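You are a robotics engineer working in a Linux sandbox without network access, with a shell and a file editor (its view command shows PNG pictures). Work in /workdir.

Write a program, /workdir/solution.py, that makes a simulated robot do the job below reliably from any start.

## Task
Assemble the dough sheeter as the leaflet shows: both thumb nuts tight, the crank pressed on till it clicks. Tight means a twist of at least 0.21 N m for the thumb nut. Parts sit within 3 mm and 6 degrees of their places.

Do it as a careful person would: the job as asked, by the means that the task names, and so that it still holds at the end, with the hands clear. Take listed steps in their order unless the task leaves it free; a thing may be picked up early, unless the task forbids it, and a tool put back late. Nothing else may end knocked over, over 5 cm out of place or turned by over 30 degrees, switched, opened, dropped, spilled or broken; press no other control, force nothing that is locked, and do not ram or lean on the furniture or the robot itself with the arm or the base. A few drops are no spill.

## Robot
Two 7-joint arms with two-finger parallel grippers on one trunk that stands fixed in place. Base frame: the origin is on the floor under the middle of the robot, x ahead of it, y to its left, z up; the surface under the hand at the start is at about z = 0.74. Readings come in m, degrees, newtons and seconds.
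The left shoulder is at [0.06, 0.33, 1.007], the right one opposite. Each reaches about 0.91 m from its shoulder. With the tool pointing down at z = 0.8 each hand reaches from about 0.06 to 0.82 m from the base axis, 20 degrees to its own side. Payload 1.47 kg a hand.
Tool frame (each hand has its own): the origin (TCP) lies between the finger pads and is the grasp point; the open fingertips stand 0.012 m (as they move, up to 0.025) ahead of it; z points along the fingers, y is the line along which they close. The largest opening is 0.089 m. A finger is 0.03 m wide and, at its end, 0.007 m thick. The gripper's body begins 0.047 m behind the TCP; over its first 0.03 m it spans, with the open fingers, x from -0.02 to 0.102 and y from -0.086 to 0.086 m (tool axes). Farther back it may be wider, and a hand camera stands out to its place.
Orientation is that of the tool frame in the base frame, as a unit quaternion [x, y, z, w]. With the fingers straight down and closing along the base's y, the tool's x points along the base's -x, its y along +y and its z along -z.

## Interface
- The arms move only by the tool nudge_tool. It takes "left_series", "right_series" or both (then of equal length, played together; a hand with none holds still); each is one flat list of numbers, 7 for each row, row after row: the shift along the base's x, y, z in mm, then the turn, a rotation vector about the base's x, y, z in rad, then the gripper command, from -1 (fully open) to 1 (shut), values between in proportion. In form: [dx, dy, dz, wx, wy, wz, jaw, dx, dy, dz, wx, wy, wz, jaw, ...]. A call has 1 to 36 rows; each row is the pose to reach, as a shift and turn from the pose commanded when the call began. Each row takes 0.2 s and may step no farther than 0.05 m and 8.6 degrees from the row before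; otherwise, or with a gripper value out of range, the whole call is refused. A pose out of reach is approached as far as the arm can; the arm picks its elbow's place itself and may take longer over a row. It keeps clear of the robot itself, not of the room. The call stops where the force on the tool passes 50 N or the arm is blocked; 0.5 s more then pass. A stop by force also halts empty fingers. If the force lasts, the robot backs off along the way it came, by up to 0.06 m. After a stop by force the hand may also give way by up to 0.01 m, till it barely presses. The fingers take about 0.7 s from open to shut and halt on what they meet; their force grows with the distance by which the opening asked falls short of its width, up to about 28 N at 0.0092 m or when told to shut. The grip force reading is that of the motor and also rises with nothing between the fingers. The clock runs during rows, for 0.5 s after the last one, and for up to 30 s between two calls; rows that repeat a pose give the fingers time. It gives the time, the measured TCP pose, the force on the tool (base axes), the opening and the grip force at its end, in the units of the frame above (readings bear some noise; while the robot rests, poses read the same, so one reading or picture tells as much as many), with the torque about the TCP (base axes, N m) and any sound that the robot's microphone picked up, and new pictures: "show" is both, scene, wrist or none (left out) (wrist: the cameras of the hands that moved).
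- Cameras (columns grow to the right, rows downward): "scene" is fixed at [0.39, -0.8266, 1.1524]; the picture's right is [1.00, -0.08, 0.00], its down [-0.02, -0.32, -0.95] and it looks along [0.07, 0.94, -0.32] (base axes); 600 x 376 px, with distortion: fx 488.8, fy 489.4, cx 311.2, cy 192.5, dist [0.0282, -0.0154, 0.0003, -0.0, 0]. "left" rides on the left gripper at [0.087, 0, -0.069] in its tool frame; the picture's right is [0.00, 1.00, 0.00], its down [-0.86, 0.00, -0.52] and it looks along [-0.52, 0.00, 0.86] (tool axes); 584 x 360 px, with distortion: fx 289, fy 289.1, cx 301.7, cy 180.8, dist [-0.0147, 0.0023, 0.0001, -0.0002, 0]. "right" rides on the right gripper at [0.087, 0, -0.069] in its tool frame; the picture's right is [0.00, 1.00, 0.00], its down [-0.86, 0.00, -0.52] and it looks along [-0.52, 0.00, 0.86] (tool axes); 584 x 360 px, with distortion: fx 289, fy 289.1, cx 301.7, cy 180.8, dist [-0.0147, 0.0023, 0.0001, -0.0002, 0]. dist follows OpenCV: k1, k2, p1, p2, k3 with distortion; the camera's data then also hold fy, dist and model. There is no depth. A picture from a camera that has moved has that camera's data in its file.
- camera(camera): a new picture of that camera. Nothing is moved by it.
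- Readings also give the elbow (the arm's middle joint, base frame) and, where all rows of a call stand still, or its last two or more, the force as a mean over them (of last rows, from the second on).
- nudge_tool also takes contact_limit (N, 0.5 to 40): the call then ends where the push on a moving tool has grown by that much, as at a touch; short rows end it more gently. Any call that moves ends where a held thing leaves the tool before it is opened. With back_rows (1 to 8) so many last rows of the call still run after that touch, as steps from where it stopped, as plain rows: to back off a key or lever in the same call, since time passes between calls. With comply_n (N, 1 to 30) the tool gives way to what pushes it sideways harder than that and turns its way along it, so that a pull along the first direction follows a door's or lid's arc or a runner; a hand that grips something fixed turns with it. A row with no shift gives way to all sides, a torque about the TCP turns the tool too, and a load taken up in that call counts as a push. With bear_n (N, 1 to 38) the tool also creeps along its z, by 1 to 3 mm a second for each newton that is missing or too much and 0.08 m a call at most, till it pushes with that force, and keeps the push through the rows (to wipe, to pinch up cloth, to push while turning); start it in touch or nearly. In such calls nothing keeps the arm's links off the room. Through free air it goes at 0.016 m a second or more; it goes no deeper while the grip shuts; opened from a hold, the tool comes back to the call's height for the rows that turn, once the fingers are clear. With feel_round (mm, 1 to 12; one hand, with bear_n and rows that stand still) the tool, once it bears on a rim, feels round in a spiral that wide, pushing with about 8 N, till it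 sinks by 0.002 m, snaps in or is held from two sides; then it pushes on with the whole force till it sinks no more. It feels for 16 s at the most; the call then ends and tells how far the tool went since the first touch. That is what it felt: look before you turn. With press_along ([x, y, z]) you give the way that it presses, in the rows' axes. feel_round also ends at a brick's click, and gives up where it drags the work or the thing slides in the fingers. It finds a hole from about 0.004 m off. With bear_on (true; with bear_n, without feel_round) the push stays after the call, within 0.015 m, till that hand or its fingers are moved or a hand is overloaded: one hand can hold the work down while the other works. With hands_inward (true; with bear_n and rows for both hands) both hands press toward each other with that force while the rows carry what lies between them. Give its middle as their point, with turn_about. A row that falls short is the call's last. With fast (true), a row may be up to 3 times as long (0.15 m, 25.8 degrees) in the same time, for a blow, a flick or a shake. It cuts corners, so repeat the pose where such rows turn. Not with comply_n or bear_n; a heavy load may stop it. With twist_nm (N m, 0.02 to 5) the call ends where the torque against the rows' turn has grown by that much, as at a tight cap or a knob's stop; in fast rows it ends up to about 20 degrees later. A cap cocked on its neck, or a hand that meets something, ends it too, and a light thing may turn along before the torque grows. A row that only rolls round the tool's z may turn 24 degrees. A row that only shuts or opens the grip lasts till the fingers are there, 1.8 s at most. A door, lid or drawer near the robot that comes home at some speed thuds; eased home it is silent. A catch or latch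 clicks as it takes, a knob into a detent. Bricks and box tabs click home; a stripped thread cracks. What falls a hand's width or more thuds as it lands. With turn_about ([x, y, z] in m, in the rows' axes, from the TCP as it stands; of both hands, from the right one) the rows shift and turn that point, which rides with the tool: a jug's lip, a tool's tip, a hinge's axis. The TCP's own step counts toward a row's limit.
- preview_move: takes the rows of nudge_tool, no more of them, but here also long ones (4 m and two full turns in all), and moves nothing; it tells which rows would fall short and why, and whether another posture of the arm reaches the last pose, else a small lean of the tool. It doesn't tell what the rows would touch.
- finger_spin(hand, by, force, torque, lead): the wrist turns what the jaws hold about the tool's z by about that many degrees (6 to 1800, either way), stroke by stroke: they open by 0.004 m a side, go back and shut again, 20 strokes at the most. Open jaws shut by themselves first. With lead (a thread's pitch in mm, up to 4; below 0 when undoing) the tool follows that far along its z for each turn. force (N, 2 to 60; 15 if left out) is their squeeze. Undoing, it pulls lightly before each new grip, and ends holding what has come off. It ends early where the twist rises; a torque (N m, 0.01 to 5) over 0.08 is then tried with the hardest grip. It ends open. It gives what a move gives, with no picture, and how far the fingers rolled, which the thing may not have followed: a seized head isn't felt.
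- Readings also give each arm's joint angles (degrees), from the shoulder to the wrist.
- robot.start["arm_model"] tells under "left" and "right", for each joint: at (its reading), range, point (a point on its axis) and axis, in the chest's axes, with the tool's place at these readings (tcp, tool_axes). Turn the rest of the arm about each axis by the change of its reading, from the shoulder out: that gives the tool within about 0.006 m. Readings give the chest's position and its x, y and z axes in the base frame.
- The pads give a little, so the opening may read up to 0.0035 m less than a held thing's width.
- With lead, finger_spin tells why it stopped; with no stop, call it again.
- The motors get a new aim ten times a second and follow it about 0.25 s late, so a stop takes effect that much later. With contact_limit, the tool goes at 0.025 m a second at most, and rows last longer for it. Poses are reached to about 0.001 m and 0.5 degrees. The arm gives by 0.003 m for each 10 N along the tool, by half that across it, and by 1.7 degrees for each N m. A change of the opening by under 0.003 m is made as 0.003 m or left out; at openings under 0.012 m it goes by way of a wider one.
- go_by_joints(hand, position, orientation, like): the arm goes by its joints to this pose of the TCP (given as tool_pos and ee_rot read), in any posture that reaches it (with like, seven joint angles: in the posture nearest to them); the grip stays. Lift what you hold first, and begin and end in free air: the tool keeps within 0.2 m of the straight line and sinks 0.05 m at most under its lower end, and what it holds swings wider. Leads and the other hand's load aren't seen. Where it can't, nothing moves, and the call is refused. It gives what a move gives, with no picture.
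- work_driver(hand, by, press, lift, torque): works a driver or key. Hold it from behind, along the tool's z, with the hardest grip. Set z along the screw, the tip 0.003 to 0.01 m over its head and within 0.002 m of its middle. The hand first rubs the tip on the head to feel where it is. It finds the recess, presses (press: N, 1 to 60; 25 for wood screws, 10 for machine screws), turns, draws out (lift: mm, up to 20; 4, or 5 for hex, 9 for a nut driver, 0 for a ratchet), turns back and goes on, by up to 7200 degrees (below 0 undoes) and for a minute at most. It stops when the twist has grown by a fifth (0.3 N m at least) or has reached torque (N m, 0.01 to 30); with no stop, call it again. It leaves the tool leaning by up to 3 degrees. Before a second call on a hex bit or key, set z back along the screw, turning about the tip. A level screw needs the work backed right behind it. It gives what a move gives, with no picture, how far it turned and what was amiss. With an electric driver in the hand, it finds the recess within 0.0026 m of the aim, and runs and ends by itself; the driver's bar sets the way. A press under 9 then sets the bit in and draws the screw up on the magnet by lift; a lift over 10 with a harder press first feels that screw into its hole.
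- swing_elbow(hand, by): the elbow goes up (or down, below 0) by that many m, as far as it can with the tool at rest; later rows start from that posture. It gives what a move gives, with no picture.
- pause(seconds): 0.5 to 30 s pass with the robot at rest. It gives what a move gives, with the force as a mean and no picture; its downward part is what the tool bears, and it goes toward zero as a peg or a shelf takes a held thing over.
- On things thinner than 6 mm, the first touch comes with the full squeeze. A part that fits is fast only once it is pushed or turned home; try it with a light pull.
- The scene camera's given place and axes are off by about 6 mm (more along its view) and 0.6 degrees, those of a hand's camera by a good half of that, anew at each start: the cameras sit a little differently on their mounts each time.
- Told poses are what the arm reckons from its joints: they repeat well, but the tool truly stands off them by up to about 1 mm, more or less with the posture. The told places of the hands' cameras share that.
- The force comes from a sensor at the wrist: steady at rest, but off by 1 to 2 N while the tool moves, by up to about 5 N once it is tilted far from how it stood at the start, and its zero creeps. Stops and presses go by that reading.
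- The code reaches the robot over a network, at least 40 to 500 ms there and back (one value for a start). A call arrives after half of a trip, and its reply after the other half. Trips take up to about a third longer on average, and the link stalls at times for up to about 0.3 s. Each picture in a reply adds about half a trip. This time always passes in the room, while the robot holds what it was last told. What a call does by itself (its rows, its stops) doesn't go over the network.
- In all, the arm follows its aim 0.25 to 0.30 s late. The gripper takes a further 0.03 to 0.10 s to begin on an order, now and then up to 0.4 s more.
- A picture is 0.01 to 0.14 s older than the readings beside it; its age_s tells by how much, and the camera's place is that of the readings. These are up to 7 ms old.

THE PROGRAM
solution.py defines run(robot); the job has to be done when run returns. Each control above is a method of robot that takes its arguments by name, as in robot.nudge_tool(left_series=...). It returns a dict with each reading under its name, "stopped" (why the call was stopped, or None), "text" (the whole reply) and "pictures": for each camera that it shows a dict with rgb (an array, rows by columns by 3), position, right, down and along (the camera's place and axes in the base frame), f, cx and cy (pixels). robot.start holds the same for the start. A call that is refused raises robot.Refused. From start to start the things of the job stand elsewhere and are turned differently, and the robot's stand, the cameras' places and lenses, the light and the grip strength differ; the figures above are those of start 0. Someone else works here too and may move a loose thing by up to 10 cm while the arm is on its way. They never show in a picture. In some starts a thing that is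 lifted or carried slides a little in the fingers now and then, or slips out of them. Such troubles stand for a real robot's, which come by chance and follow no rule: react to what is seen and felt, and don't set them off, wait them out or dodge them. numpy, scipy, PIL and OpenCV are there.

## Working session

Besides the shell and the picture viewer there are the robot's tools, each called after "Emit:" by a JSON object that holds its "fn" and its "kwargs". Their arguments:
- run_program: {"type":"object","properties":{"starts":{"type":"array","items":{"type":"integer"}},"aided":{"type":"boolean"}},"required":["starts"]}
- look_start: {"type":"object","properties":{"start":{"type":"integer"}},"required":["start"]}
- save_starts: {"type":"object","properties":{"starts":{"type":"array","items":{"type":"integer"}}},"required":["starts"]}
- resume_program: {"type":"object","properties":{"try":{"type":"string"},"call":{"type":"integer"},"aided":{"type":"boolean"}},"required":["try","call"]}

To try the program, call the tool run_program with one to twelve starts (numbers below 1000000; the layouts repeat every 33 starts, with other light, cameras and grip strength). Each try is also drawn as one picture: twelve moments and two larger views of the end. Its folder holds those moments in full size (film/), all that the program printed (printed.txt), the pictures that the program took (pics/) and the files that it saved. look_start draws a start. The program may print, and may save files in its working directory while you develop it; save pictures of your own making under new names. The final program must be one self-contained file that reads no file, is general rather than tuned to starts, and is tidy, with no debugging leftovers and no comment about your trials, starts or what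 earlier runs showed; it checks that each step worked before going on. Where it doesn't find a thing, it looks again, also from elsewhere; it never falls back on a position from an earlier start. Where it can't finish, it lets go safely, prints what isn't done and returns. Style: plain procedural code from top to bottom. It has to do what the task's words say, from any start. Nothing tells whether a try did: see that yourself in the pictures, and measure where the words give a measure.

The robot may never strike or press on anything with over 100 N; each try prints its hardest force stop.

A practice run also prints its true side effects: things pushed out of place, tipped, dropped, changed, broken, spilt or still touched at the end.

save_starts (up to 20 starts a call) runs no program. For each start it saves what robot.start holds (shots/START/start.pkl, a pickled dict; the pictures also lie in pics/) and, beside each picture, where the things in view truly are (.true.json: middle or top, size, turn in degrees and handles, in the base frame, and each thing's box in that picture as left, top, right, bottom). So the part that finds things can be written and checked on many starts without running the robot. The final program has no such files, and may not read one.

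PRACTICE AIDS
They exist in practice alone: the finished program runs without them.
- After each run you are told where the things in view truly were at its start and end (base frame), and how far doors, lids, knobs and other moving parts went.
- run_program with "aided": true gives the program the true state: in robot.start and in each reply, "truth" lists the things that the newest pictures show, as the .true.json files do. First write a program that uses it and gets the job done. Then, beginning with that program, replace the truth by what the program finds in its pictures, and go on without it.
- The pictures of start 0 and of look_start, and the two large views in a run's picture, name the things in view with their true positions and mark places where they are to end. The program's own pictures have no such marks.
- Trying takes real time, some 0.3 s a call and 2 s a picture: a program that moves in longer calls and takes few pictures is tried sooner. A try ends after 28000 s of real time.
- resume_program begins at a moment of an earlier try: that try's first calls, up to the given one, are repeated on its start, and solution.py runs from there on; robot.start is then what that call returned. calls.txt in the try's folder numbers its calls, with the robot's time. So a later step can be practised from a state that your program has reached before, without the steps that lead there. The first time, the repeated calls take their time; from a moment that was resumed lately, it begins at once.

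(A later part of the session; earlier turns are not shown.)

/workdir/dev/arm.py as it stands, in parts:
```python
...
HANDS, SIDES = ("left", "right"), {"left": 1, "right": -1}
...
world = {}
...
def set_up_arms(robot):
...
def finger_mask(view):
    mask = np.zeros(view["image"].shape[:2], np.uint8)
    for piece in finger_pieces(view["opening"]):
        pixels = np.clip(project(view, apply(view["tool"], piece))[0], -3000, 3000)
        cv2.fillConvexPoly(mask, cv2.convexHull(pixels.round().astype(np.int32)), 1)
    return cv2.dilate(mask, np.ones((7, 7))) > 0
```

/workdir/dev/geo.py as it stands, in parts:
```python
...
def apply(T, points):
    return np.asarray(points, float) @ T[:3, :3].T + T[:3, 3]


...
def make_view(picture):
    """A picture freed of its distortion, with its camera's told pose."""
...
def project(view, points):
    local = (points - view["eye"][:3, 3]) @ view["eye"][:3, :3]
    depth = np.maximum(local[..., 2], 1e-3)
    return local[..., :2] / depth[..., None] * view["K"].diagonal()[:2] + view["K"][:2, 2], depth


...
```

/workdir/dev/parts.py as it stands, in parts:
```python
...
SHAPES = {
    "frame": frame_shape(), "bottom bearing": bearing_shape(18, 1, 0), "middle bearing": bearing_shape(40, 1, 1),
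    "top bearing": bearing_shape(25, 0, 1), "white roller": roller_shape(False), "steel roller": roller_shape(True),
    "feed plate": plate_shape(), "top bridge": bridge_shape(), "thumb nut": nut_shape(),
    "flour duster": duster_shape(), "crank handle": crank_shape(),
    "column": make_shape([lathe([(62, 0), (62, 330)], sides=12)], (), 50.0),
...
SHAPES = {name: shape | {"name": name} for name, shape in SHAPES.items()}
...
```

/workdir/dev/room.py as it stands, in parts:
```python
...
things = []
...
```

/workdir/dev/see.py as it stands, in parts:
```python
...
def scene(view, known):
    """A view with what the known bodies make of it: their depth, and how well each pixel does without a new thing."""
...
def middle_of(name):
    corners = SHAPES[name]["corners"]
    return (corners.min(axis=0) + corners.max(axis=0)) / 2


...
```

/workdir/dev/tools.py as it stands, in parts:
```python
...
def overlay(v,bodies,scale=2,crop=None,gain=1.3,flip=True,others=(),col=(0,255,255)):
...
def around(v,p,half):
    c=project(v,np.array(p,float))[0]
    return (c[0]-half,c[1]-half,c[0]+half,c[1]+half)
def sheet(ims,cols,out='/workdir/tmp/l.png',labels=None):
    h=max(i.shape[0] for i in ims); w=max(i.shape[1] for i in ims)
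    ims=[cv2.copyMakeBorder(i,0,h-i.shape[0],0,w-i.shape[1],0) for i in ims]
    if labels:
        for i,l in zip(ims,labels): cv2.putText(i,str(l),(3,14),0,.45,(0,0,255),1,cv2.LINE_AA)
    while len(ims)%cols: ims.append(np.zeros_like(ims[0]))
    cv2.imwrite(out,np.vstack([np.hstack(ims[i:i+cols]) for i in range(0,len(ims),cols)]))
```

```bash
cd /workdir; cut -c1-230 runs/017_start66/log.txt | head -90
```

```text
   0    0 survey:
  24   41  refind frame (17) [-5.2 -3.5 3.2 0.0 -0.1 -0.1] 0.73 
  24   41  refind frame (20) [0.8 -10.3 1.6 -0.5 0.3 -0.0] 0.68 
  24   41  refind frame (24) [1.4 -4.7 0.2 -0.7 -0.1 0.0] 0.67 
  52   81  refind frame (44) [0.7 -2.2 -2.2 -0.3 -0.0 -0.4] 0.74 
  52   81  refind frame (48) [-0.6 0.4 -2.6 -0.0 0.6 -0.3] 0.62 
  52   81  refind frame (52) [0.2 0.3 -2.8 0.3 0.0 0.1] 0.63 
  64   95  find 15 -> (top bridge<92.9 -300.5 7.8|-1 0 -180>s0.73, feed plate<0.0 -340.7 15.1|-0 -0 -0>s0.70, feed plate<-104.7 -340.7 14.7|0 0 0>s0.63, white roller<19.3 279.9 26.1|67 0 167>s0.64, steel roller<89.2 280.3 26.6|-0 
  64   95 =survey True
  64   95 install: bottom bearing <0.0 -85.0 49.0|0 0 0>
  64   95  inspect: bottom bearing<-129.8 154.7 8.8|-0 0 49>s0.55
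  72  133   search bottom bearing<-129.9 155.0 8.7|0 0 49>s0.59 True err[-0.1 -0.0 -0.4]t0
  72  133   refind bottom bearing (69, 72) [-0.1 0.3 -0.2 0.0 0.2 0.1] 0.59 err[-0.1 -0.0 -0.4]t0
  72  133   drop_stale (view69, view72) bottom bearing<-129.9 155.0 8.7|0 0 49>s0.59 -> (steel roller)
  72  133   find 1 -> ()
  72  133  =inspect True
  72  133  plan bottom bearing<-129.9 155.0 8.7|0 0 49>s0.59 <0.0 -85.0 49.0|0 0 0> -> (right c2.0 grip(w23 c0.6 tip[0.0 0.0 -6.0] z[0.0 0.0 -1.0]) tool<-129.9 155.0 27.6|-163 -75 0> spot=None)
  72  133  pick_up: right bottom bearing<-129.9 155.0 8.7|0 0 49>s0.59 <-129.9 155.0 8.7|-0 0 -131> grip(w23 c0.6 tip[0.0 0.0 -6.0] z[0.0 0.0 -1.0])
  79  150   refind bottom bearing (79) [-0.0 -0.3 0.1 -0.0 -0.0 -0.0] 0.50 err[-0.1 -0.3 -0.3]t0
  82  155   jaws right 0 -> 22.90 F [-0.2 0.2 0.4]
  83  156  =pick_up True
  83  156  put_in: right <0.0 -85.0 49.0|0 0 0>
  83  156   choose_goal right <0.0 -85.0 49.0|0 0 0> -> (<0.0 -85.0 49.0|0 0 0>, 37.48)
  87  162   refind bottom bearing (87) [0.1 -0.0 0.3 0.1 0.5 0.1] 0.55 err[-0.6 -0.1 0.1]t0
  87  162   refind frame (87) [-1.2 -0.7 0.3 -0.2 0.2 0.0] 0.67 
  89  165   refind bottom bearing (89) [0.1 0.0 -0.1 0.1 -0.2 0.1] 0.54 err[-0.8 -0.9 -0.3]t1
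  89  165   refind frame (89) [-0.8 -0.6 0.6 -0.1 0.1 0.1] 0.67 
  89  165   line_up right <0.0 -85.0 49.0|0 0 0> -> (<-0.7 -85.3 68.6|0 180 -1>, 37.48)
  91  169  =put_in True
  91  169  finish: right bottom bearing<-129.6 155.0 8.7|-0 0 -131>s0.59 <0.0 -85.0 49.0|0 0 0>
  92  170   jaws right 31.00 -> 30.70 F [0.0 0.0 0.0]
  98  178   refind frame (98) [-0.5 0.0 0.3 -0.0 0.1 -0.0] 0.58 
  98  178   refind bottom bearing (98) [0.5 0.4 -0.5 0.0 0.0 0.1] 0.18 err[-0.0 -0.8 -0.4]t0
 102  186   refind frame (102) [0.3 0.1 0.4 -0.1 -0.1 0.1] 0.66 
 102  186   refind bottom bearing (98, 102) [0.4 0.3 -0.4 0.0 0.1 -0.0] 0.13 err[-0.1 -0.8 -0.3]t0
 102  186   see_in_seat right bottom bearing<0.0 -85.0 49.0|-0 0 -0>s0.59 <0.0 -85.0 49.0|0 0 0> -> None
 102  186  =finish False
 102  186  inspect: bottom bearing<0.0 -85.0 49.0|-0 0 -0>s0.59
 109  195   search bottom bearing<1.5 -85.1 30.9|-72 67 72>s0.30 True err[1.1 -1.3 -18.0]t0
 109  195   refind bottom bearing (105, 109) [0.2 0.2 -0.6 -0.2 0.0 0.0] 0.07 err[-0.3 -1.0 -0.5]t0
 112  201   search bottom bearing<0.4 -84.8 48.4|0 1 180>s0.19 False err[-0.1 -1.0 -0.5]t0
 112  201   refind bottom bearing (105, 109, 112) [0.3 0.2 -0.6 -0.6 0.1 -0.1] 0.19 err[-0.1 -1.0 -0.5]t0
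 112  201   lose bottom bearing<0.0 -85.0 49.0|-0 0 -0>s0.59 [424.6 -5.2 801.1] -> None
 112  201   find 2 -> ()
 112  201  =inspect False
 112  201  inspect: bottom bearing<-126.2 312.1 8.4|0 0 108>s0.46
 122  221   search bottom bearing<-126.5 312.4 8.8|0 -0 109>s0.63 True err[-0.1 0.1 -0.4]t0
 122  221   refind bottom bearing (119, 122) [-0.3 0.3 0.3 0.2 -0.1 0.1] 0.63 err[-0.1 0.2 -0.4]t0
 122  221  =inspect True
 122  221  plan bottom bearing<-126.5 312.4 8.8|0 -0 109>s0.63 <0.0 -85.0 49.0|0 0 0> -> (left c7.8 grip(w34 c0.9 tip[0.0 -3.5 -3.2] z[0.0 -0.3 -1.0]) tool<-123.7 313.3 29.1|174 28 -23> spot=<-20.0 -220.0 9.0|0 0 -60>)
 122  221  pick_up: left bottom bearing<-126.5 312.4 8.8|0 -0 109>s0.63 <-126.5 312.4 8.8|0 0 -71> grip(w34 c0.9 tip[0.0 -3.5 -3.2] z[0.0 -0.3 -1.0])
 126  232   refind bottom bearing (126) [-0.1 0.1 -0.2 -0.0 0.0 0.0] 0.64 err[-0.2 0.2 -0.5]t0
 129  237   jaws left 0 -> 34.10 F [-0.1 0.6 -0.1]
 130  238  =pick_up True
 130  238  set_down: left <-20.0 -220.0 9.0|0 0 -60>
 134  246   refind bottom bearing (134) [0.1 0.1 0.1 0.0 -0.3 -0.1] 0.67 err[-0.2 -0.0 -0.6]t0
 136  249   >>  stopped in row 7 (left hand): TOUCH; the commanded pose now lies on the row's line, as far along as the tool got left at [-17.0 -219.2 28.3] F [0.0 0.5 -0.2] w 34.10
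 137  250   jaws left 42.00 -> 41.60 F [-0.2 0.4 -0.1]
 139  252  =set_down None
 139  252  inspect: bottom bearing<-19.4 -220.5 8.3|-0 -0 -60>s0.63
 149  270   search bottom bearing<-20.3 -221.0 8.4|-0 0 -60>s0.53 True err[-0.7 -0.2 -0.4]t0
 149  270   refind bottom bearing (146, 149) [-1.0 -0.5 0.2 0.1 0.6 -0.1] 0.53 err[-0.7 -0.2 -0.4]t0
 149  270  =inspect True
 149  270  plan bottom bearing<-20.3 -221.0 8.4|-0 0 -60>s0.53 <0.0 -85.0 49.0|0 0 0> -> (left c2.0 grip(w23 c0.6 tip[0.0 0.0 -6.0] z[0.0 0.0 -1.0]) tool<-20.3 -221.0 27.4|156 -90 -0> spot=None)
 149  270  pick_up: left bottom bearing<-20.3 -221.0 8.4|-0 0 -60>s0.53 <-20.3 -221.0 8.4|0 0 120> grip(w23 c0.6 tip[0.0 0.0 -6.0] z[0.0 0.0 -1.0])
 155  284   refind bottom bearing (155) [1.0 0.2 -0.0 0.1 0.0 0.2] 0.51 err[0.4 0.0 -0.5]t0
 158  289   jaws left 0 -> 22.90 F [0.2 0.8 0.4]
 159  290  =pick_up True
 159  290  put_in: left <0.0 -85.0 49.0|0 0 0>
 159  290   choose_goal left <0.0 -85.0 49.0|0 0 0> -> (<0.0 -85.0 49.0|0 0 180>, 37.43)
 162  293   refind bottom bearing (162) [-0.1 0.1 0.1 -0.0 -0.3 -0.0] 0.57 err[0.0 -0.0 -0.4]t0
 162  293   refind frame (162) [0.3 0.0 -0.4 -0.2 -0.0 0.2] 0.71 
 164  296   refind bottom bearing (164) [0.0 0.0 0.0 0.0 -0.1 0.0] 0.53 err[0.4 -0.4 -0.0]t0
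 164  296   refind frame (164) [0.5 0.1 -0.1 -0.1 -0.0 0.1] 0.72 
 164  296   line_up left <0.0 -85.0 49.0|0 0 0> -> (<0.9 -85.0 67.9|180 0 -1>, 37.43)
 166  300  =put_in True
 166  300  finish: left bottom bearing<-19.5 -220.8 8.4|0 -0 120>s0.53 <0.0 -85.0 49.0|0 0 0>
 167  301   jaws left 31.00 -> 30.70 F [0.3 0.5 0.1]
 173  308   refind frame (173) [0.1 0.4 -0.0 -0.1 0.0 0.1] 0.65 
 173  308   refind bottom bearing (173) [-1.3 -0.6 16.1 -1.6 -1.3 -0.7] 0.22 err[-1.5 -0.7 -1.8]t0
 177  316   refind frame (177) [0.4 0.0 0.1 0.1 -0.0 -0.0] 0.55 
 177  316   refind bottom bearing (173, 177) [-0.1 -0.5 17.4 -1.4 0.0 -1.1] 0.20 err[-0.3 -0.6 -0.5]t0
 177  316   see_in_seat left bottom bearing<-0.1 -85.1 49.0|-0 0 -0>s0.53 <0.0 -85.0 49.0|0 0 0> -> None
 177  316  =finish False
 177  316  inspect: bottom bearing<-0.1 -85.1 49.0|-0 0 -0>s0.53
 189  339   search bottom bearing<-0.3 -85.2 64.6|-73 67 75>s0.26 False err[-0.5 -0.3 -2.3]t0
 189  339   refind bottom bearing (185, 189) [0.2 0.2 3.5 3.1 -1.7 0.5] 0.07 err[-0.1 -0.9 3.6]t0
 192  344   search bottom bearing<-0.2 -85.3 66.9|-0 -1 -0>s0.25 False err[-0.4 -0.4 -0.0]t0
 192  344   refind bottom bearing (185, 189, 192) [0.1 -0.1 -0.7 -0.3 0.7 -0.7] -0.03 err[-0.2 -1.3 -0.6]t0
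 192  344   lose bottom bearing<-0.1 -85.1 49.0|-0 0 -0>s0.53 [424.7 -5.2 801.1] -> None
```

View /workdir/runs/017_start67/film.png

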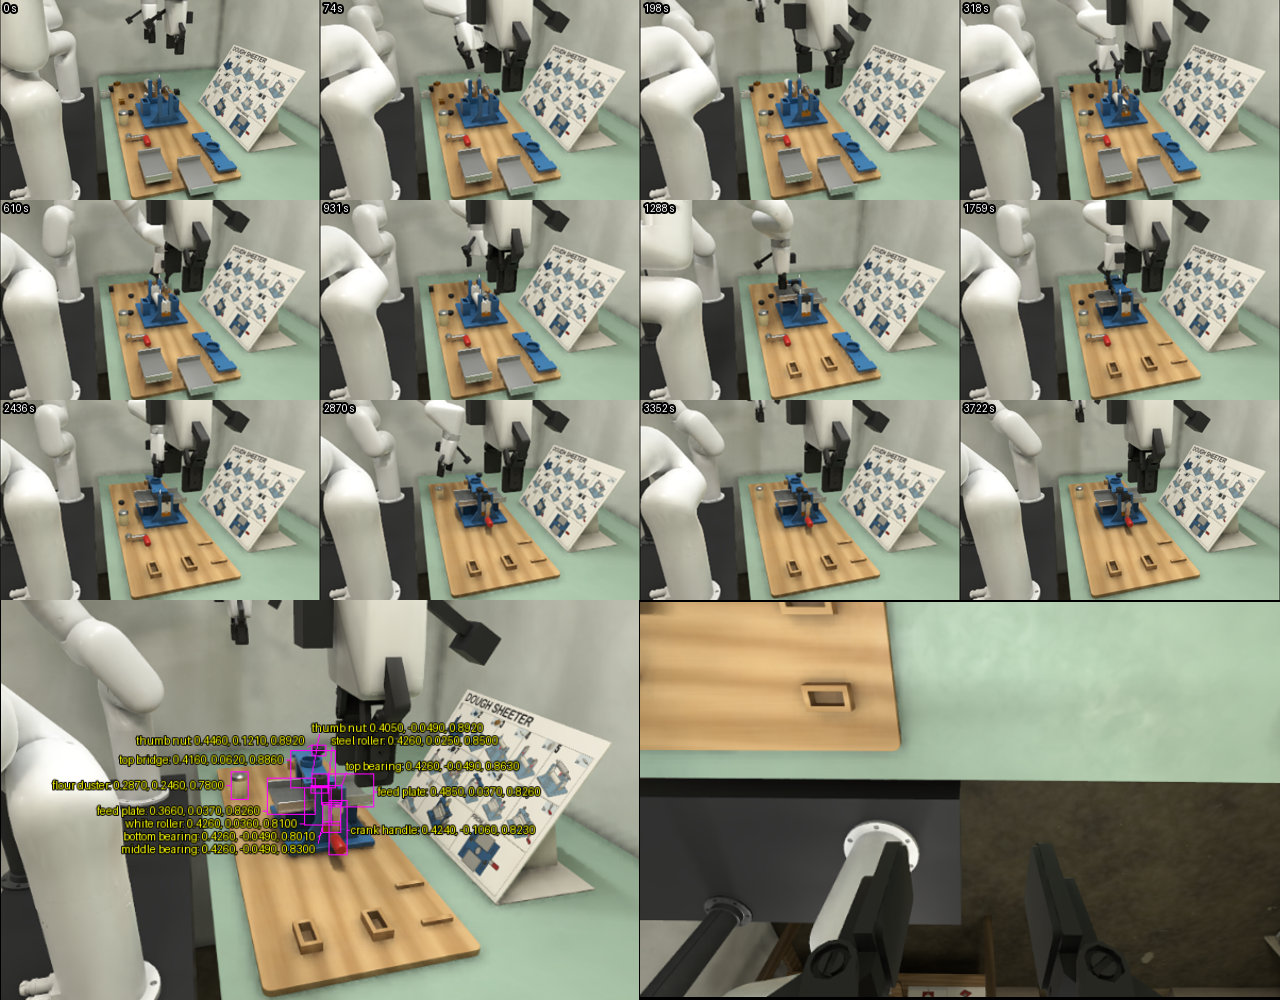

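```bash
cd /workdir && tail -1 runs/017_start66/log.txt; tail -1 runs/017_start67/log.txt; grep -E "install|=finish|see_in_seat|hunt|=put_in|straighten|travel|REFUSED|look_at|heard" runs/017_start67/log.txt | cut -c1-190 | head -150
```

```text
 263  467 END real 418.77 cpu 81.42
1879 3722 END real 4611.94 cpu 1029.11
  64  104 install: bottom bearing <0.0 -85.0 49.0|0 0 0>
  89  174  =put_in True
 100  191   see_in_seat right bottom bearing<0.1 -85.0 49.0|-0 0 0>s0.60 <0.0 -85.0 49.0|0 0 0> -> <0.4 -85.0 48.5|0 -0 2>
 100  191  =finish True
 100  191 =install True
 100  191 install: bottom bearing <0.0 85.0 49.0|0 0 0>
 127  241  =put_in True
 137  256   see_in_seat left bottom bearing<0.0 85.1 49.0|0 -0 -0>s0.56 <0.0 85.0 49.0|0 0 0> -> <0.3 85.3 48.3|0 0 0>
 137  256  =finish True
 137  256 =install True
 137  256 install: white roller <0.0 0.0 58.0|0 0 0>
 163  299  =put_in True
 170  306   see_in_seat left white roller<0.1 -0.1 58.0|0 -0 -0>s0.65 <0.0 0.0 58.0|0 0 0> -> <0.4 0.3 57.3|-0 -0 0>
 170  306  =finish True
 170  306 =install True
 170  306 install: middle bearing <0.0 -85.0 78.0|0 0 0>
 196  362  =put_in True
 206  375   see_in_seat right middle bearing<0.1 -85.0 78.0|-0 0 0>s0.61 <0.0 -85.0 78.0|0 0 0> -> <-0.2 -85.1 77.3|1 -0 -0>
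 206  375  =finish True
 206  375 =install True
 206  375 install: middle bearing <0.0 85.0 78.0|0 0 0>
 206  375  hunt: middle bearing
 235  414  =hunt True
 288  526  =put_in True
 298  539   see_in_seat left middle bearing<-0.0 85.1 78.0|0 -0 -0>s0.57 <0.0 85.0 78.0|0 0 0> -> <0.3 84.9 77.6|-0 0 -1>
 298  539  =finish True
 298  539 =install True
 298  539 install: steel roller <0.0 0.0 98.0|0 0 0>
 318  573  =put_in False
 347  620  =put_in False
 349  624   travel left <89.9 289.2 71.9|-127 -127 -0> -> False
 349  624  hunt: steel roller
 355  634  =hunt True
 376  667  =put_in False
 403  711  =put_in False
 428  752   >>  heard: thud | stopped in row 9 (left hand): the held thing left the tool; the commanded pose is now the measured one left at [34.7 113.4 194.1] F [-0.5 0.2 -0.3] w 0.00
 428  752   travel left <-0.0 0.1 179.3|127 127 0> -> False
 428  752  =put_in False
 428  752  hunt: steel roller
 434  760  =hunt True
 455  793  =put_in False
 513  894  =put_in False
 549  962  =put_in True
 558  974   see_in_seat left steel roller<0.0 -0.1 98.0|-0 0 0>s0.51 <0.0 0.0 98.0|0 0 0> -> <-0.1 0.0 97.2|-0 -0 0>
 558  974  =finish True
 558  974 =install True
 558  974 install: top bearing <0.0 -85.0 110.7|0 0 0>
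 580 1011  =put_in True
 586 1017   see_in_seat left top bearing<0.0 -85.0 110.7|0 -0 -0>s0.56 <0.0 -85.0 110.7|0 0 0> -> <-0.1 -85.1 109.9|-0 0 -0>
 586 1017  =finish True
 586 1017 =install True
 586 1017 install: top bearing <0.0 85.0 110.7|0 0 0>
 641 1120  =put_in True
 647 1126   see_in_seat left top bearing<-0.1 85.0 110.7|0 -0 -0>s0.58 <0.0 85.0 110.7|0 0 0> -> <-0.3 85.0 110.5|0 0 -0>
 647 1126  =finish True
 647 1126 =install True
 673 1192 install: feed plate <59.5 0.0 69.0|0 0 0>
 695 1231  =put_in True
 701 1237   see_in_seat right feed plate<59.5 0.1 69.0|-0 0 0>s0.59 <59.5 0.0 69.0|0 0 0> -> <59.4 0.6 69.4|-0 0 0>
 701 1237  =finish True
 701 1237 =install True
 701 1237 install: feed plate <-59.5 0.0 69.0|0 0 0>
 745 1302  =put_in True
 751 1309   see_in_seat right feed plate<-59.5 0.0 69.0|-0 0 0>s0.70 <-59.5 0.0 69.0|0 0 0> -> <-59.1 0.7 69.7|0 -0 0>
 751 1309  =finish True
 751 1309 =install True
 751 1309 install: top bridge <0.0 0.0 123.3|0 0 0>
 858 1440  =put_in False
 932 1544  =put_in True
 941 1556   see_in_seat right top bridge<-8.4 24.9 123.3|-0 0 1>s0.74 <0.0 0.0 123.3|0 0 0> -> <-6.6 1.3 115.0|4 7 3>
 941 1556  =finish False
1067 1725  =put_in False
1172 1854  =put_in True
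1178 1861   see_in_seat left top bridge<0.0 0.0 123.3|0 0 0>s0.56 <0.0 0.0 123.3|0 0 0> -> <-1.1 0.3 122.4|0 -0 -0>
1178 1861  =finish True
1178 1861 =install True
1178 1861 install: thumb nut <20.5 85.0 148.5|0 0 0>
1204 1915  =put_in True
1213 1926   see_in_seat right thumb nut<20.5 85.0 148.5|0 0 0>s0.59 <20.5 85.0 148.5|0 0 0> -> <20.8 85.0 140.1|-2 -3 2>
1213 1926  =finish False
1238 1975  =put_in True
1247 1987   see_in_seat left thumb nut<20.5 85.0 148.5|0 0 0>s0.52 <20.5 85.0 148.5|0 0 0> -> <21.8 83.5 140.3|2 3 2>
1247 1987  =finish False
1270 2035  =put_in True
1279 2046   see_in_seat left thumb nut<20.5 85.0 148.5|0 0 0>s0.54 <20.5 85.0 148.5|0 0 0> -> <20.8 84.6 140.3|-0 -2 1>
1279 2046  =finish False
1300 2086  =put_in True
1309 2098   see_in_seat left thumb nut<20.5 85.0 148.5|0 0 0>s0.54 <20.5 85.0 148.5|0 0 0> -> <20.9 86.0 140.4|4 2 -1>
1309 2098  =finish False
1330 2135  =put_in True
1339 2147   see_in_seat left thumb nut<20.5 85.0 148.5|0 0 0>s0.55 <20.5 85.0 148.5|0 0 0> -> <21.0 85.1 140.2|2 3 -1>
1339 2147  =finish False
1381 2230  =put_in True
1387 2236   see_in_seat left thumb nut<20.0 84.9 148.5|0 -0 -1>s0.57 <20.5 85.0 148.5|0 0 0> -> <20.0 85.3 148.0|1 -0 -0>
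1404 2414    see_in_seat left thumb nut<20.2 85.1 140.0|0 -0 -2>s0.57 <20.5 85.0 140.0|0 0 0> -> <20.6 83.4 146.7|2 -5 1>
1416 2441    see_in_seat left thumb nut<20.5 85.0 140.0|0 -0 -0>s0.57 <20.5 85.0 140.0|0 0 0> -> <20.5 85.0 139.8|0 -0 0>
1416 2441  =finish True
1416 2441 =install True
1416 2441 install: thumb nut <-20.5 -85.0 148.5|0 0 0>
1451 2508  =put_in True
1457 2514   see_in_seat right thumb nut<-20.6 -84.9 148.5|0 -0 -0>s0.60 <-20.5 -85.0 148.5|0 0 0> -> <-20.6 -84.8 147.8|0 0 0>
1471 2687    see_in_seat right thumb nut<-20.5 -84.9 140.0|-0 0 0>s0.60 <-20.5 -85.0 140.0|0 0 0> -> <-20.5 -84.7 139.5|0 -0 -0>
1471 2687  =finish True
1471 2687 =install True
1471 2687 install: crank handle <0.0 -104.5 98.0|0 0 0>
1494 2724  =put_in True
1497 2731   travel left <-0.0 121.5 140.3|127 -127 -0> -> False
1498 2735    >>  heard: snap right at [28.7 -115.7 125.7] F [0.1 -15.0 1.9] w 11.20
1511 2753   see_in_seat right crank handle<-0.7 -109.3 98.0|-0 0 0>s0.41 <0.0 -104.5 98.0|0 0 0> -> <0.6 -112.1 99.0|-0 6 1>
1511 2753  =finish False
1618 3042    REFUSED go_by_joints it found no way there; nothing moved
1618 3042    straighten right -> None
1629 3062   straighten right -> None
1700 3257    REFUSED go_by_joints it found no way there; nothing moved
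1700 3257    straighten right -> None
1711 3278   straighten right -> None
1867 3696    REFUSED go_by_joints it found no way there; nothing moved
1867 3696    straighten right -> None
1875 3709 =install False
1878 3717 straighten right -> None
```

```bash
cd /workdir && awk '$1>=298 && $1<=380' runs/017_start67/log.txt | cut -c1-200; grep drop_stale runs/017_start67/log.txt | cut -c1-150
```

```text
 298  539   refind frame (298) [-0.1 -0.5 0.4 -0.0 0.0 0.1] 0.69 
 298  539   refind middle bearing (295, 298) [0.3 -0.1 -0.4 -0.3 0.1 -0.6] 0.36 err[0.3 0.4 0.2]t180
 298  539   see_in_seat left middle bearing<-0.0 85.1 78.0|0 -0 -0>s0.57 <0.0 85.0 78.0|0 0 0> -> <0.3 84.9 77.6|-0 0 -1>
 298  539  =finish True
 298  539 =install True
 298  539 install: steel roller <0.0 0.0 98.0|0 0 0>
 298  539  inspect: steel roller<89.1 280.1 26.9|0 -26 -0>s0.51
 304  549   search steel roller<89.2 280.2 26.4|-0 27 0>s0.55 False err[-0.1 1.1 0.1]t90
 304  549   refind steel roller (301, 304) [0.2 0.1 -0.3 -0.4 0.6 0.3] 0.52 err[0.0 1.1 0.4]t90
 304  549  =inspect True
 304  549  plan steel roller<89.2 280.2 26.4|-0 27 0>s0.55 <0.0 0.0 98.0|0 0 0> -> (left c-0.1 grip(w36 c0.1 tip[0.0 0.0 -8.0] z[0.0 0.0 -1.0]) tool<89.2 280.2 42.6|127 127 -0> spot=None)
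 304  549  pick_up: left steel roller<89.2 280.2 26.4|-0 27 0>s0.55 <89.2 280.2 26.4|-0 -0 0> grip(w36 c0.1 tip[0.0 0.0 -8.0] z[0.0 0.0 -1.0])
 308  558   refind steel roller (308) [-0.4 -0.1 0.3 -0.1 0.0 -0.1] 0.42 err[-0.5 1.0 0.4]t90
 311  564   jaws left 0 -> 35.20 F [-0.7 -0.3 2.4]
 312  565  =pick_up True
 312  565  put_in: left <0.0 0.0 98.0|0 0 0>
 312  565   choose_goal left <0.0 0.0 98.0|0 0 0> -> (<-0.0 0.0 98.0|0 -0 0>, 0.00)
 316  570   refind steel roller (316) [-0.1 0.0 -0.1 0.2 0.0 0.2] 0.15 err[0.2 0.8 1.0]t90
 316  570   refind frame (316) [-0.6 0.3 0.6 0.1 0.0 0.2] 0.71 
 318  573   refind steel roller (318) [-0.0 0.1 0.1 0.0 -0.0 -0.0] 0.12 err[-0.5 1.0 0.2]t90
 318  573   line_up left <0.0 0.0 98.0|0 0 0> -> None
 318  573  =put_in False
 318  573  set_down: left <89.0 280.0 26.7|-0 -0 0>
 322  580   refind steel roller (322) [-0.1 -10.5 -10.7 -19.0 0.0 0.5] 0.40 err[-0.4 -9.2 -7.0]t90
 324  584   >>  stopped in row 3 (left hand): TOUCH; the commanded pose now lies on the row's line, as far along as the tool got left at [89.1 280.9 76.5] F [0.6 -0.1 -4.2] w 35.20
 325  585   jaws left 44.00 -> 43.60 F [-0.7 -0.1 -0.3]
 327  587  =set_down None
 327  587  inspect: steel roller<89.4 279.7 47.1|-0 -0 0>s0.55
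 333  595   search steel roller<89.4 289.1 25.6|0 4 -0>s0.51 False err[-0.1 1.1 -0.7]t90
 333  595   refind steel roller (330, 333) [3.4 2.3 -4.0 7.7 2.6 0.5] 0.20 err[3.4 -5.9 15.4]t90
 333  595  =inspect True
 333  595  plan steel roller<89.4 289.1 25.6|0 4 -0>s0.51 <0.0 0.0 98.0|0 0 0> -> (left c-0.1 grip(w36 c0.1 tip[0.0 0.0 8.0] z[0.0 0.0 1.0]) tool<89.4 289.0 41.9|-127 -127 -0> spot=None)
 333  595  pick_up: left steel roller<89.4 289.1 25.6|0 4 -0>s0.51 <89.4 289.1 25.6|0 180 0> grip(w36 c0.1 tip[0.0 0.0 8.0] z[0.0 0.0 1.0])
 337  604   refind steel roller (337) [0.2 0.1 0.4 -0.1 0.0 -0.0] 0.38 err[0.1 1.2 -0.3]t90
 340  610   jaws left 0 -> 35.20 F [-0.5 0.4 0.2]
 341  611  =pick_up True
 341  611  put_in: left <0.0 0.0 98.0|0 0 0>
 341  611   choose_goal left <0.0 0.0 98.0|0 0 0> -> (<0.0 0.0 98.0|-0 180 0>, 0.00)
 345  616   refind steel roller (345) [-0.1 0.0 0.7 -0.1 -0.0 0.0] 0.17 err[-0.3 0.4 0.0]t90
 345  616   refind frame (345) [-0.9 0.1 0.3 0.1 0.1 0.1] 0.68 
 347  620   refind steel roller (347) [-0.0 0.0 0.3 -0.2 -0.0 -0.1] 0.11 err[-0.1 0.8 0.3]t90
 347  620   line_up left <0.0 0.0 98.0|0 0 0> -> None
 347  620  =put_in False
 347  620  set_down: left <89.8 289.2 26.0|0 180 0>
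 349  624   >>  stopped in row 15 (left hand): the held thing left the tool; the commanded pose is now the measured one left at [89.4 289.6 101.2] F [-0.2 0.2 0.0] w 0.00
 349  624   travel left <89.9 289.2 71.9|-127 -127 -0> -> False
 349  624   lose steel roller<89.8 289.2 26.0|0 180 0>s0.51 [514.2 320.2 853.8] -> None
 349  624  =set_down None
 349  624  hunt: steel roller
 355  634   find 1 -> (steel roller<90.7 289.0 26.3|0 -21 1>s0.50)
 355  634  =hunt True
 355  634  inspect: steel roller<90.7 289.0 26.3|0 -21 1>s0.50
 362  644   search steel roller<90.3 289.1 25.3|0 34 1>s0.54 False err[-0.4 1.2 -1.1]t90
 362  644   refind steel roller (359, 362) [-0.1 -0.1 0.1 0.0 -0.8 0.0] 0.54 err[-0.1 0.9 0.1]t90
 362  644  =inspect True
 362  644  plan steel roller<90.3 289.1 25.3|0 34 1>s0.54 <0.0 0.0 98.0|0 0 0> -> (left c-0.1 grip(w36 c0.1 tip[0.0 0.0 8.0] z[0.0 0.0 1.0]) tool<90.3 289.0 41.5|-126 -128 -1> spot=None)
 362  644  pick_up: left steel roller<90.3 289.1 25.3|0 34 1>s0.54 <90.3 289.1 25.3|-1 180 1> grip(w36 c0.1 tip[0.0 0.0 8.0] z[0.0 0.0 1.0])
 366  652   refind steel roller (366) [0.1 -4.0 0.1 0.1 0.2 0.1] 0.41 err[-0.3 -2.8 -1.0]t90
 369  657   jaws left 0 -> 35.20 F [-0.9 -0.1 0.5]
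 370  659  =pick_up True
 370  659  put_in: left <0.0 0.0 98.0|0 0 0>
 370  659   choose_goal left <0.0 0.0 98.0|0 0 0> -> (<0.0 -0.0 98.0|-0 180 0>, 0.00)
 374  664   refind steel roller (374) [-0.1 0.4 1.7 -0.4 -0.0 0.1] 0.17 err[-0.5 -2.9 0.4]t89
 374  664   refind frame (374) [-0.5 0.1 0.3 0.1 0.0 0.1] 0.68 
 376  667   refind steel roller (376) [-0.1 0.1 0.4 -0.3 -0.0 -0.0] 0.14 err[0.2 -1.5 0.4]t90
 376  667   line_up left <0.0 0.0 98.0|0 0 0> -> None
 376  667  =put_in False
 376  667  set_down: left <90.5 285.1 25.4|1 -180 -1>
 380  674   refind steel roller (380) [-0.1 -2.2 -9.2 -12.4 -0.2 0.1] 0.43 err[-0.4 -4.8 -6.5]t91
  71  138   drop_stale (view68, view71) bottom bearing<-138.4 151.0 8.1|0 -0 -86>s0.60 -> (crank handle)
 111  212   drop_stale (view108, view111) bottom bearing<-134.7 399.7 8.4|-0 0 49>s0.56 -> (middle bearing)
```

```bash
cd /workdir/dev && cat > rec.py <<'EOF'
import pickle,json,glob,sys,os
from job import *
from tools import overlay,around,sheet
def run_dir(tag):
    r,s=tag.split('_'); return f'/workdir/runs/{int(r):03d}_start{s}'
def load(tag):
    d=pickle.load(open(run_dir(tag)+'/records.pkl','rb')); d['dir']=run_dir(tag); d['cache']={}; return d
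def view_of(d,m):
    key=m['call']
    if key not in d['cache']:
        f=f"{d['dir']}/pics/{m['call']:03d}_{m['hand']}"
        p=json.load(open(f+'.json')); p['rgb']=cv2.imread(f+'.png')[:,:,::-1]
        d['cache'][key]=make_view(p)['image']
    v=dict(m,image=d['cache'][key]); v['covered']=finger_mask(v); return v
def prepare(d):
    world.clear(); things.clear(); world.update(d['world'])
    class R: start={'chest position':[0,0,1.0068],'chest axes':np.eye(3),'arm_model':d['model']}
    for h in HANDS:
        R.start.update({h+'_tool_pos':[0,0,0],h+'_ee_rot':[0,1,0,0],h+'_grip_width':0,h+'_force':[0,0,0],h+'_elbow':[0,0,0],h+'_joint angles':[0]*7})
    set_up_arms(R)
def known_of(r): return [(SHAPES[n],T) for n,T in r['known']]
def scenes_of(d,r):
    if r['frame'] is not None: world['frame']=r['frame']
    return [scene(view_of(d,m),known_of(r)) for m in r['views']]
def recs(d,call,name=None,kind=None):
    return [r for r in d['records'] if r['views'][-1]['call']==call and (r['name']!='frame' if name is None else r['name']==name) and kind in (None,r['kind'])]
def draw(v,name,T,known=(),half=None,size=420,plain=False):
    c=apply(T,middle_of(name)); dep=project(v,c)[1]
    half=half or min(260,1.5*np.linalg.norm(np.ptp(SHAPES[name]['corners'],axis=0))/2*289/dep+15)
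    return overlay(v,[] if plain else [(SHAPES[name],T)],scale=size/2/half,crop=around(v,c,half),others=known,gain=1.15)
if __name__=='__main__':
    d=load(sys.argv[1]); ims=[]; labels=[]
    for a in sys.argv[2:]:
        call,_,name=a.partition(':'); r=recs(d,int(call),name or None)[-1]
        v=view_of(d,r['views'][-1]); ims.append(draw(v,r['name'],r['pose'],known_of(r))); labels.append(f"{call} {r['name']} {r['share']:.2f}")
    sheet(ims,min(3,len(ims)),labels=labels)
EOF
python3 rec.py 17_67 316 318 322 345 380 366; awk '$1>=751 && $1<=1180' ../runs/017_start67/log.txt | grep -v -E "TOUCH|refind frame|jaws" | cut -c1-200 | head -90
```

```text
 751 1309   refind feed plate (751) [0.4 0.7 0.7 0.0 -0.2 0.0] 0.63 err[-0.2 -0.0 -0.0]t0
 751 1309   see_in_seat right feed plate<-59.5 0.0 69.0|-0 0 0>s0.70 <-59.5 0.0 69.0|0 0 0> -> <-59.1 0.7 69.7|0 -0 0>
 751 1309  =finish True
 751 1309 =install True
 751 1309 install: top bridge <0.0 0.0 123.3|0 0 0>
 751 1309  inspect: top bridge<92.6 -300.3 7.0|0 0 -0>s0.74
 758 1320   search top bridge<93.0 -299.9 7.6|0 -0 -0>s0.74 False err[0.1 0.6 0.3]t0
 758 1320   refind top bridge (755, 758) [0.4 0.4 0.7 -0.1 -0.5 -0.1] 0.74 err[0.1 0.6 0.3]t0
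 758 1320  =inspect True
 758 1320  plan top bridge<93.0 -299.9 7.6|0 -0 -0>s0.74 <0.0 0.0 123.3|0 0 0> -> (right c0.0 grip(w46 c0.1 tip[0.0 0.0 -4.0] z[0.0 0.0 -1.0]) tool<92.9 -299.9 26.8|127 127 0> spot=None)
 758 1320  pick_up: right top bridge<93.0 -299.9 7.6|0 -0 -0>s0.74 <93.0 -299.9 7.6|0 -0 -0> grip(w46 c0.1 tip[0.0 0.0 -4.0] z[0.0 0.0 -1.0])
 762 1328   refind top bridge (762) [-0.2 -0.2 -0.2 -0.1 0.2 0.1] 0.64 err[-0.1 0.4 0.1]t0
 766 1335  =pick_up True
 766 1335  put_in: right <0.0 0.0 123.3|0 0 0>
 766 1335   choose_goal right <0.0 0.0 123.3|0 0 0> -> (<0.0 -0.0 123.3|0 0 0>, 0.00)
 769 1340   refind top bridge (769) [0.1 -0.3 -7.7 0.4 -0.0 -0.1] 0.45 err[-0.6 -0.2 -0.8]t0
 769 1340   choose_goal right <0.0 0.0 123.3|0 0 0> -> (<0.0 0.0 123.3|0 0 0>, 0.00)
 772 1342   refind top bridge (772) [-0.0 -0.0 -0.0 0.1 0.0 -0.0] 0.45 err[-0.0 0.4 -0.8]t0
 774 1345   refind top bridge (774) [0.0 0.0 0.0 -0.1 0.0 0.0] 0.46 err[-0.3 -0.0 -0.6]t0
 774 1345   line_up right <0.0 0.0 123.3|0 0 0> -> (<-0.1 -0.2 150.3|127 127 -0>, 0.00)
 778 1351   choose_goal right <0.0 0.0 123.3|0 0 0> -> (<0.0 0.0 123.3|0 0 0>, 0.00)
 781 1353   refind top bridge (781) [-0.0 -0.1 -0.0 0.0 0.1 -0.0] 0.47 err[-0.5 0.4 -0.8]t0
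 783 1356   refind top bridge (783) [0.0 0.1 0.0 -0.1 -0.0 -0.0] 0.42 err[-0.1 0.8 -0.9]t0
 785 1358   refind top bridge (785) [0.0 -0.0 -0.0 -0.0 0.0 0.0] 0.47 err[-0.5 0.5 -1.6]t0
 785 1358   line_up right <0.0 0.0 123.3|0 0 0> -> (<0.9 -1.4 149.7|126 128 -0>, 0.00)
 807 1383   choose_goal right <0.0 0.0 123.3|0 0 0> -> (<0.0 0.0 123.3|0 0 0>, 0.00)
 810 1385   refind top bridge (810) [-0.0 0.3 0.2 1.6 0.1 0.2] 0.48 err[-0.1 1.0 -0.7]t2
 812 1388   refind top bridge (812) [0.0 0.1 0.1 0.0 0.0 -0.0] 0.46 err[0.2 1.0 -0.6]t1
 812 1388   line_up right <0.0 0.0 123.3|0 0 0> -> (<0.6 -0.3 149.4|127 126 -2>, 0.00)
 858 1440  =put_in False
 858 1440  set_down: right <82.5 -323.8 7.4|-0 -0 -1>
 862 1447   refind top bridge (862) [0.0 1.1 0.6 5.4 -0.1 -0.0] 0.59 err[-0.2 1.6 -0.9]t6
 867 1454  =set_down None
 867 1454  inspect: top bridge<82.6 -323.7 7.4|-0 -0 -1>s0.74
 873 1462   search top bridge<82.5 -324.8 7.1|-1 0 179>s0.74 False err[-0.2 0.4 -0.2]t0
 873 1462   refind top bridge (870, 873) [-0.1 -1.1 -0.2 -0.2 -0.3 -0.1] 0.74 err[-0.2 0.4 -0.2]t0
 873 1462  =inspect True
 873 1462  plan top bridge<82.5 -324.8 7.1|-1 0 179>s0.74 <0.0 0.0 123.3|0 0 0> -> (right c0.4 grip(w46 c0.1 tip[0.0 0.0 -4.0] z[0.0 0.0 -1.0]) tool<82.3 -324.7 26.3|128 126 0> spot=None)
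 873 1462  pick_up: right top bridge<82.5 -324.8 7.1|-1 0 179>s0.74 <82.5 -324.8 7.1|-1 0 179> grip(w46 c0.1 tip[0.0 0.0 -4.0] z[0.0 0.0 -1.0])
 877 1471   refind top bridge (877) [0.4 0.2 0.1 0.1 0.3 0.1] 0.73 err[0.3 0.6 -0.1]t0
 881 1478  =pick_up True
 881 1478  put_in: right <0.0 0.0 123.3|0 0 0>
 881 1478   choose_goal right <0.0 0.0 123.3|0 0 0> -> (<0.0 0.0 123.3|0 0 0>, 0.00)
 885 1485   refind top bridge (885) [-0.1 0.1 -1.0 -0.3 -0.1 -0.1] 0.43 err[0.1 0.3 -0.4]t0
 887 1488   refind top bridge (887) [-0.0 -0.3 -0.4 -0.3 -0.0 0.0] 0.43 err[-0.3 -0.2 -0.8]t0
 889 1490   refind top bridge (889) [0.0 -0.0 0.0 -0.0 -0.0 -0.0] 0.40 err[-0.1 0.3 -0.9]t0
 891 1492   refind top bridge (891) [-0.0 0.0 -0.0 -0.0 -0.0 -0.0] 0.40 err[-0.4 0.2 -0.9]t0
 893 1495   refind top bridge (893) [0.0 0.0 -0.0 -0.0 -0.1 -0.0] 0.40 err[-0.7 -0.4 -0.6]t1
 893 1495   line_up right <0.0 0.0 123.3|0 0 0> -> (<0.2 0.1 143.7|-127 127 1>, 0.00)
 897 1500   choose_goal right <0.0 0.0 123.3|0 0 0> -> (<0.0 0.0 123.3|-0 0 180>, 0.00)
 901 1507   refind top bridge (901) [-0.0 -0.1 0.0 -0.5 0.1 -0.0] 0.38 err[-0.2 0.3 -1.0]t1
 903 1510   refind top bridge (903) [-0.0 0.0 0.0 -0.1 0.0 -0.0] 0.37 err[-0.1 0.6 -1.5]t0
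 903 1510   line_up right <0.0 0.0 123.3|0 0 0> -> (<-0.2 -0.3 143.7|127 127 1>, 0.00)
 925 1535   choose_goal right <0.0 0.0 123.3|0 0 0> -> (<0.0 0.0 123.3|0 -0 180>, 0.00)
 928 1537   refind top bridge (928) [-0.0 0.4 0.1 1.8 0.0 0.2] 0.40 err[-0.5 0.6 -0.9]t3
 930 1540   refind top bridge (930) [0.1 0.5 0.3 0.6 -0.0 -0.1] 0.42 err[-0.1 1.2 -1.2]t1
 930 1540   line_up right <0.0 0.0 123.3|0 0 0> -> (<-0.2 -0.4 143.2|126 126 -2>, 0.00)
 932 1544  =put_in True
 932 1544  finish: right top bridge<103.7 -325.2 7.2|0 -0 -180>s0.74 <0.0 0.0 123.3|0 0 0>
 938 1551   refind top bridge (938) [-9.9 -3.5 -14.7 2.7 1.9 -0.8] 0.15 err[-3.1 -22.7 -14.4]t0
 941 1556   refind top bridge (938, 941) [-6.5 1.5 -8.3 4.0 7.1 3.4] 0.27 err[2.2 -23.3 -8.2]t0
 941 1556   see_in_seat right top bridge<-8.4 24.9 123.3|-0 0 1>s0.74 <0.0 0.0 123.3|0 0 0> -> <-6.6 1.3 115.0|4 7 3>
 941 1556  =finish False
 941 1556  inspect: top bridge<-6.6 1.3 115.0|4 7 3>s0.74
 950 1574   search top bridge<-8.6 24.6 122.9|0 -0 1>s0.61 False err[-0.5 0.7 -0.1]t0
 950 1574   refind top bridge (947, 950) [-3.7 2.0 -0.9 0.4 -0.2 -2.6] 0.38 err[-1.6 -21.4 -9.1]t0
 950 1574  =inspect True
 950 1574  plan top bridge<-8.6 24.6 122.9|0 -0 1>s0.61 <0.0 0.0 123.3|0 0 0> -> (left c-0.3 grip(w46 c0.1 tip[0.0 0.0 -4.0] z[0.0 0.0 -1.0]) tool<-8.6 24.5 142.1|-128 126 0> spot=None)
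 950 1574  pick_up: left top bridge<-8.6 24.6 122.9|0 -0 1>s0.61 <-8.6 24.6 122.9|0 0 -179> grip(w46 c0.1 tip[0.0 0.0 -4.0] z[0.0 0.0 -1.0])
 954 1584   refind top bridge (954) [0.4 -0.2 0.2 0.1 0.0 -0.1] 0.58 err[-0.1 0.5 0.1]t0
 958 1591  =pick_up True
 958 1591  put_in: left <0.0 0.0 123.3|0 0 0>
 958 1591   choose_goal left <0.0 0.0 123.3|0 0 0> -> (<0.0 0.0 123.3|0 0 0>, 0.00)
 962 1598   refind top bridge (962) [-0.1 -0.3 -0.1 0.0 0.1 0.2] 0.45 err[-0.8 0.0 0.0]t0
 964 1601   refind top bridge (964) [-0.0 -0.0 0.1 -0.0 -0.0 0.0] 0.42 err[-0.0 -0.1 -0.0]t0
 966 1604   refind top bridge (966) [-0.0 0.1 0.2 -0.1 -0.0 -0.0] 0.42 err[-0.3 -0.2 -0.5]t0
 968 1606   refind top bridge (968) [-0.0 -0.0 0.1 -0.1 -0.0 -0.0] 0.43 err[0.0 -0.2 0.0]t0
 968 1606   line_up left <0.0 0.0 123.3|0 0 0> -> (<0.1 0.7 142.4|-127 -127 -0>, 0.00)
 972 1611   choose_goal left <0.0 0.0 123.3|0 0 0> -> (<0.0 0.0 123.3|0 0 180>, 0.00)
 976 1619   refind top bridge (976) [-0.1 -1.2 -4.2 -0.4 0.1 -0.0] 0.56 err[-0.2 -0.2 -0.2]t0
 976 1619   choose_goal left <0.0 0.0 123.3|0 0 0> -> (<0.0 0.0 123.3|0 0 0>, 0.00)
 980 1626   refind top bridge (980) [0.0 -0.2 -0.1 0.0 -0.0 0.0] 0.47 err[0.3 0.4 -0.7]t0
 982 1630   refind top bridge (982) [-0.0 -0.1 -0.1 0.0 0.1 -0.0] 0.48 err[-0.4 1.0 -0.7]t1
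 984 1632   refind top bridge (984) [-0.0 -0.1 -0.0 -0.0 0.0 -0.0] 0.49 err[0.4 0.3 -0.3]t1
 986 1634   refind top bridge (986) [0.0 0.2 0.1 0.1 -0.0 0.0] 0.46 err[0.1 0.9 -0.6]t0
 988 1636   refind top bridge (988) [-0.0 -0.0 0.0 -0.1 -0.0 -0.0] 0.45 err[-0.1 1.0 -0.2]t0
 988 1636   line_up left <0.0 0.0 123.3|0 0 0> -> (<0.1 -0.2 146.6|127 127 -0>, 0.00)
1010 1661   choose_goal left <0.0 0.0 123.3|0 0 0> -> (<0.0 0.0 123.3|0 0 0>, 0.00)
1013 1663   refind top bridge (1013) [0.1 0.6 0.3 1.6 -0.1 0.0] 0.48 err[-0.5 1.6 -0.6]t2
1015 1666   refind top bridge (1015) [0.0 0.1 0.1 0.0 -0.0 -0.0] 0.50 err[-0.3 1.6 -0.1]t1Traceback (most recent call last):
  File "/workdir/dev/rec.py", line 35, in <module>
    v=view_of(d,r['views'][-1]); ims.append(draw(v,r['name'],r['pose'],known_of(r))); labels.append(f"{call} {r['name']} {r['share']:.2f}")
  File "/workdir/dev/rec.py", line 12, in view_of
    p=json.load(open(f+'.json')); p['rgb']=cv2.imread(f+'.png')[:,:,::-1]
                ~~~~^^^^^^^^^^^
FileNotFoundError: [Errno 2] No such file or directory: '/workdir/runs/017_start67/pics/316_left.json'
```

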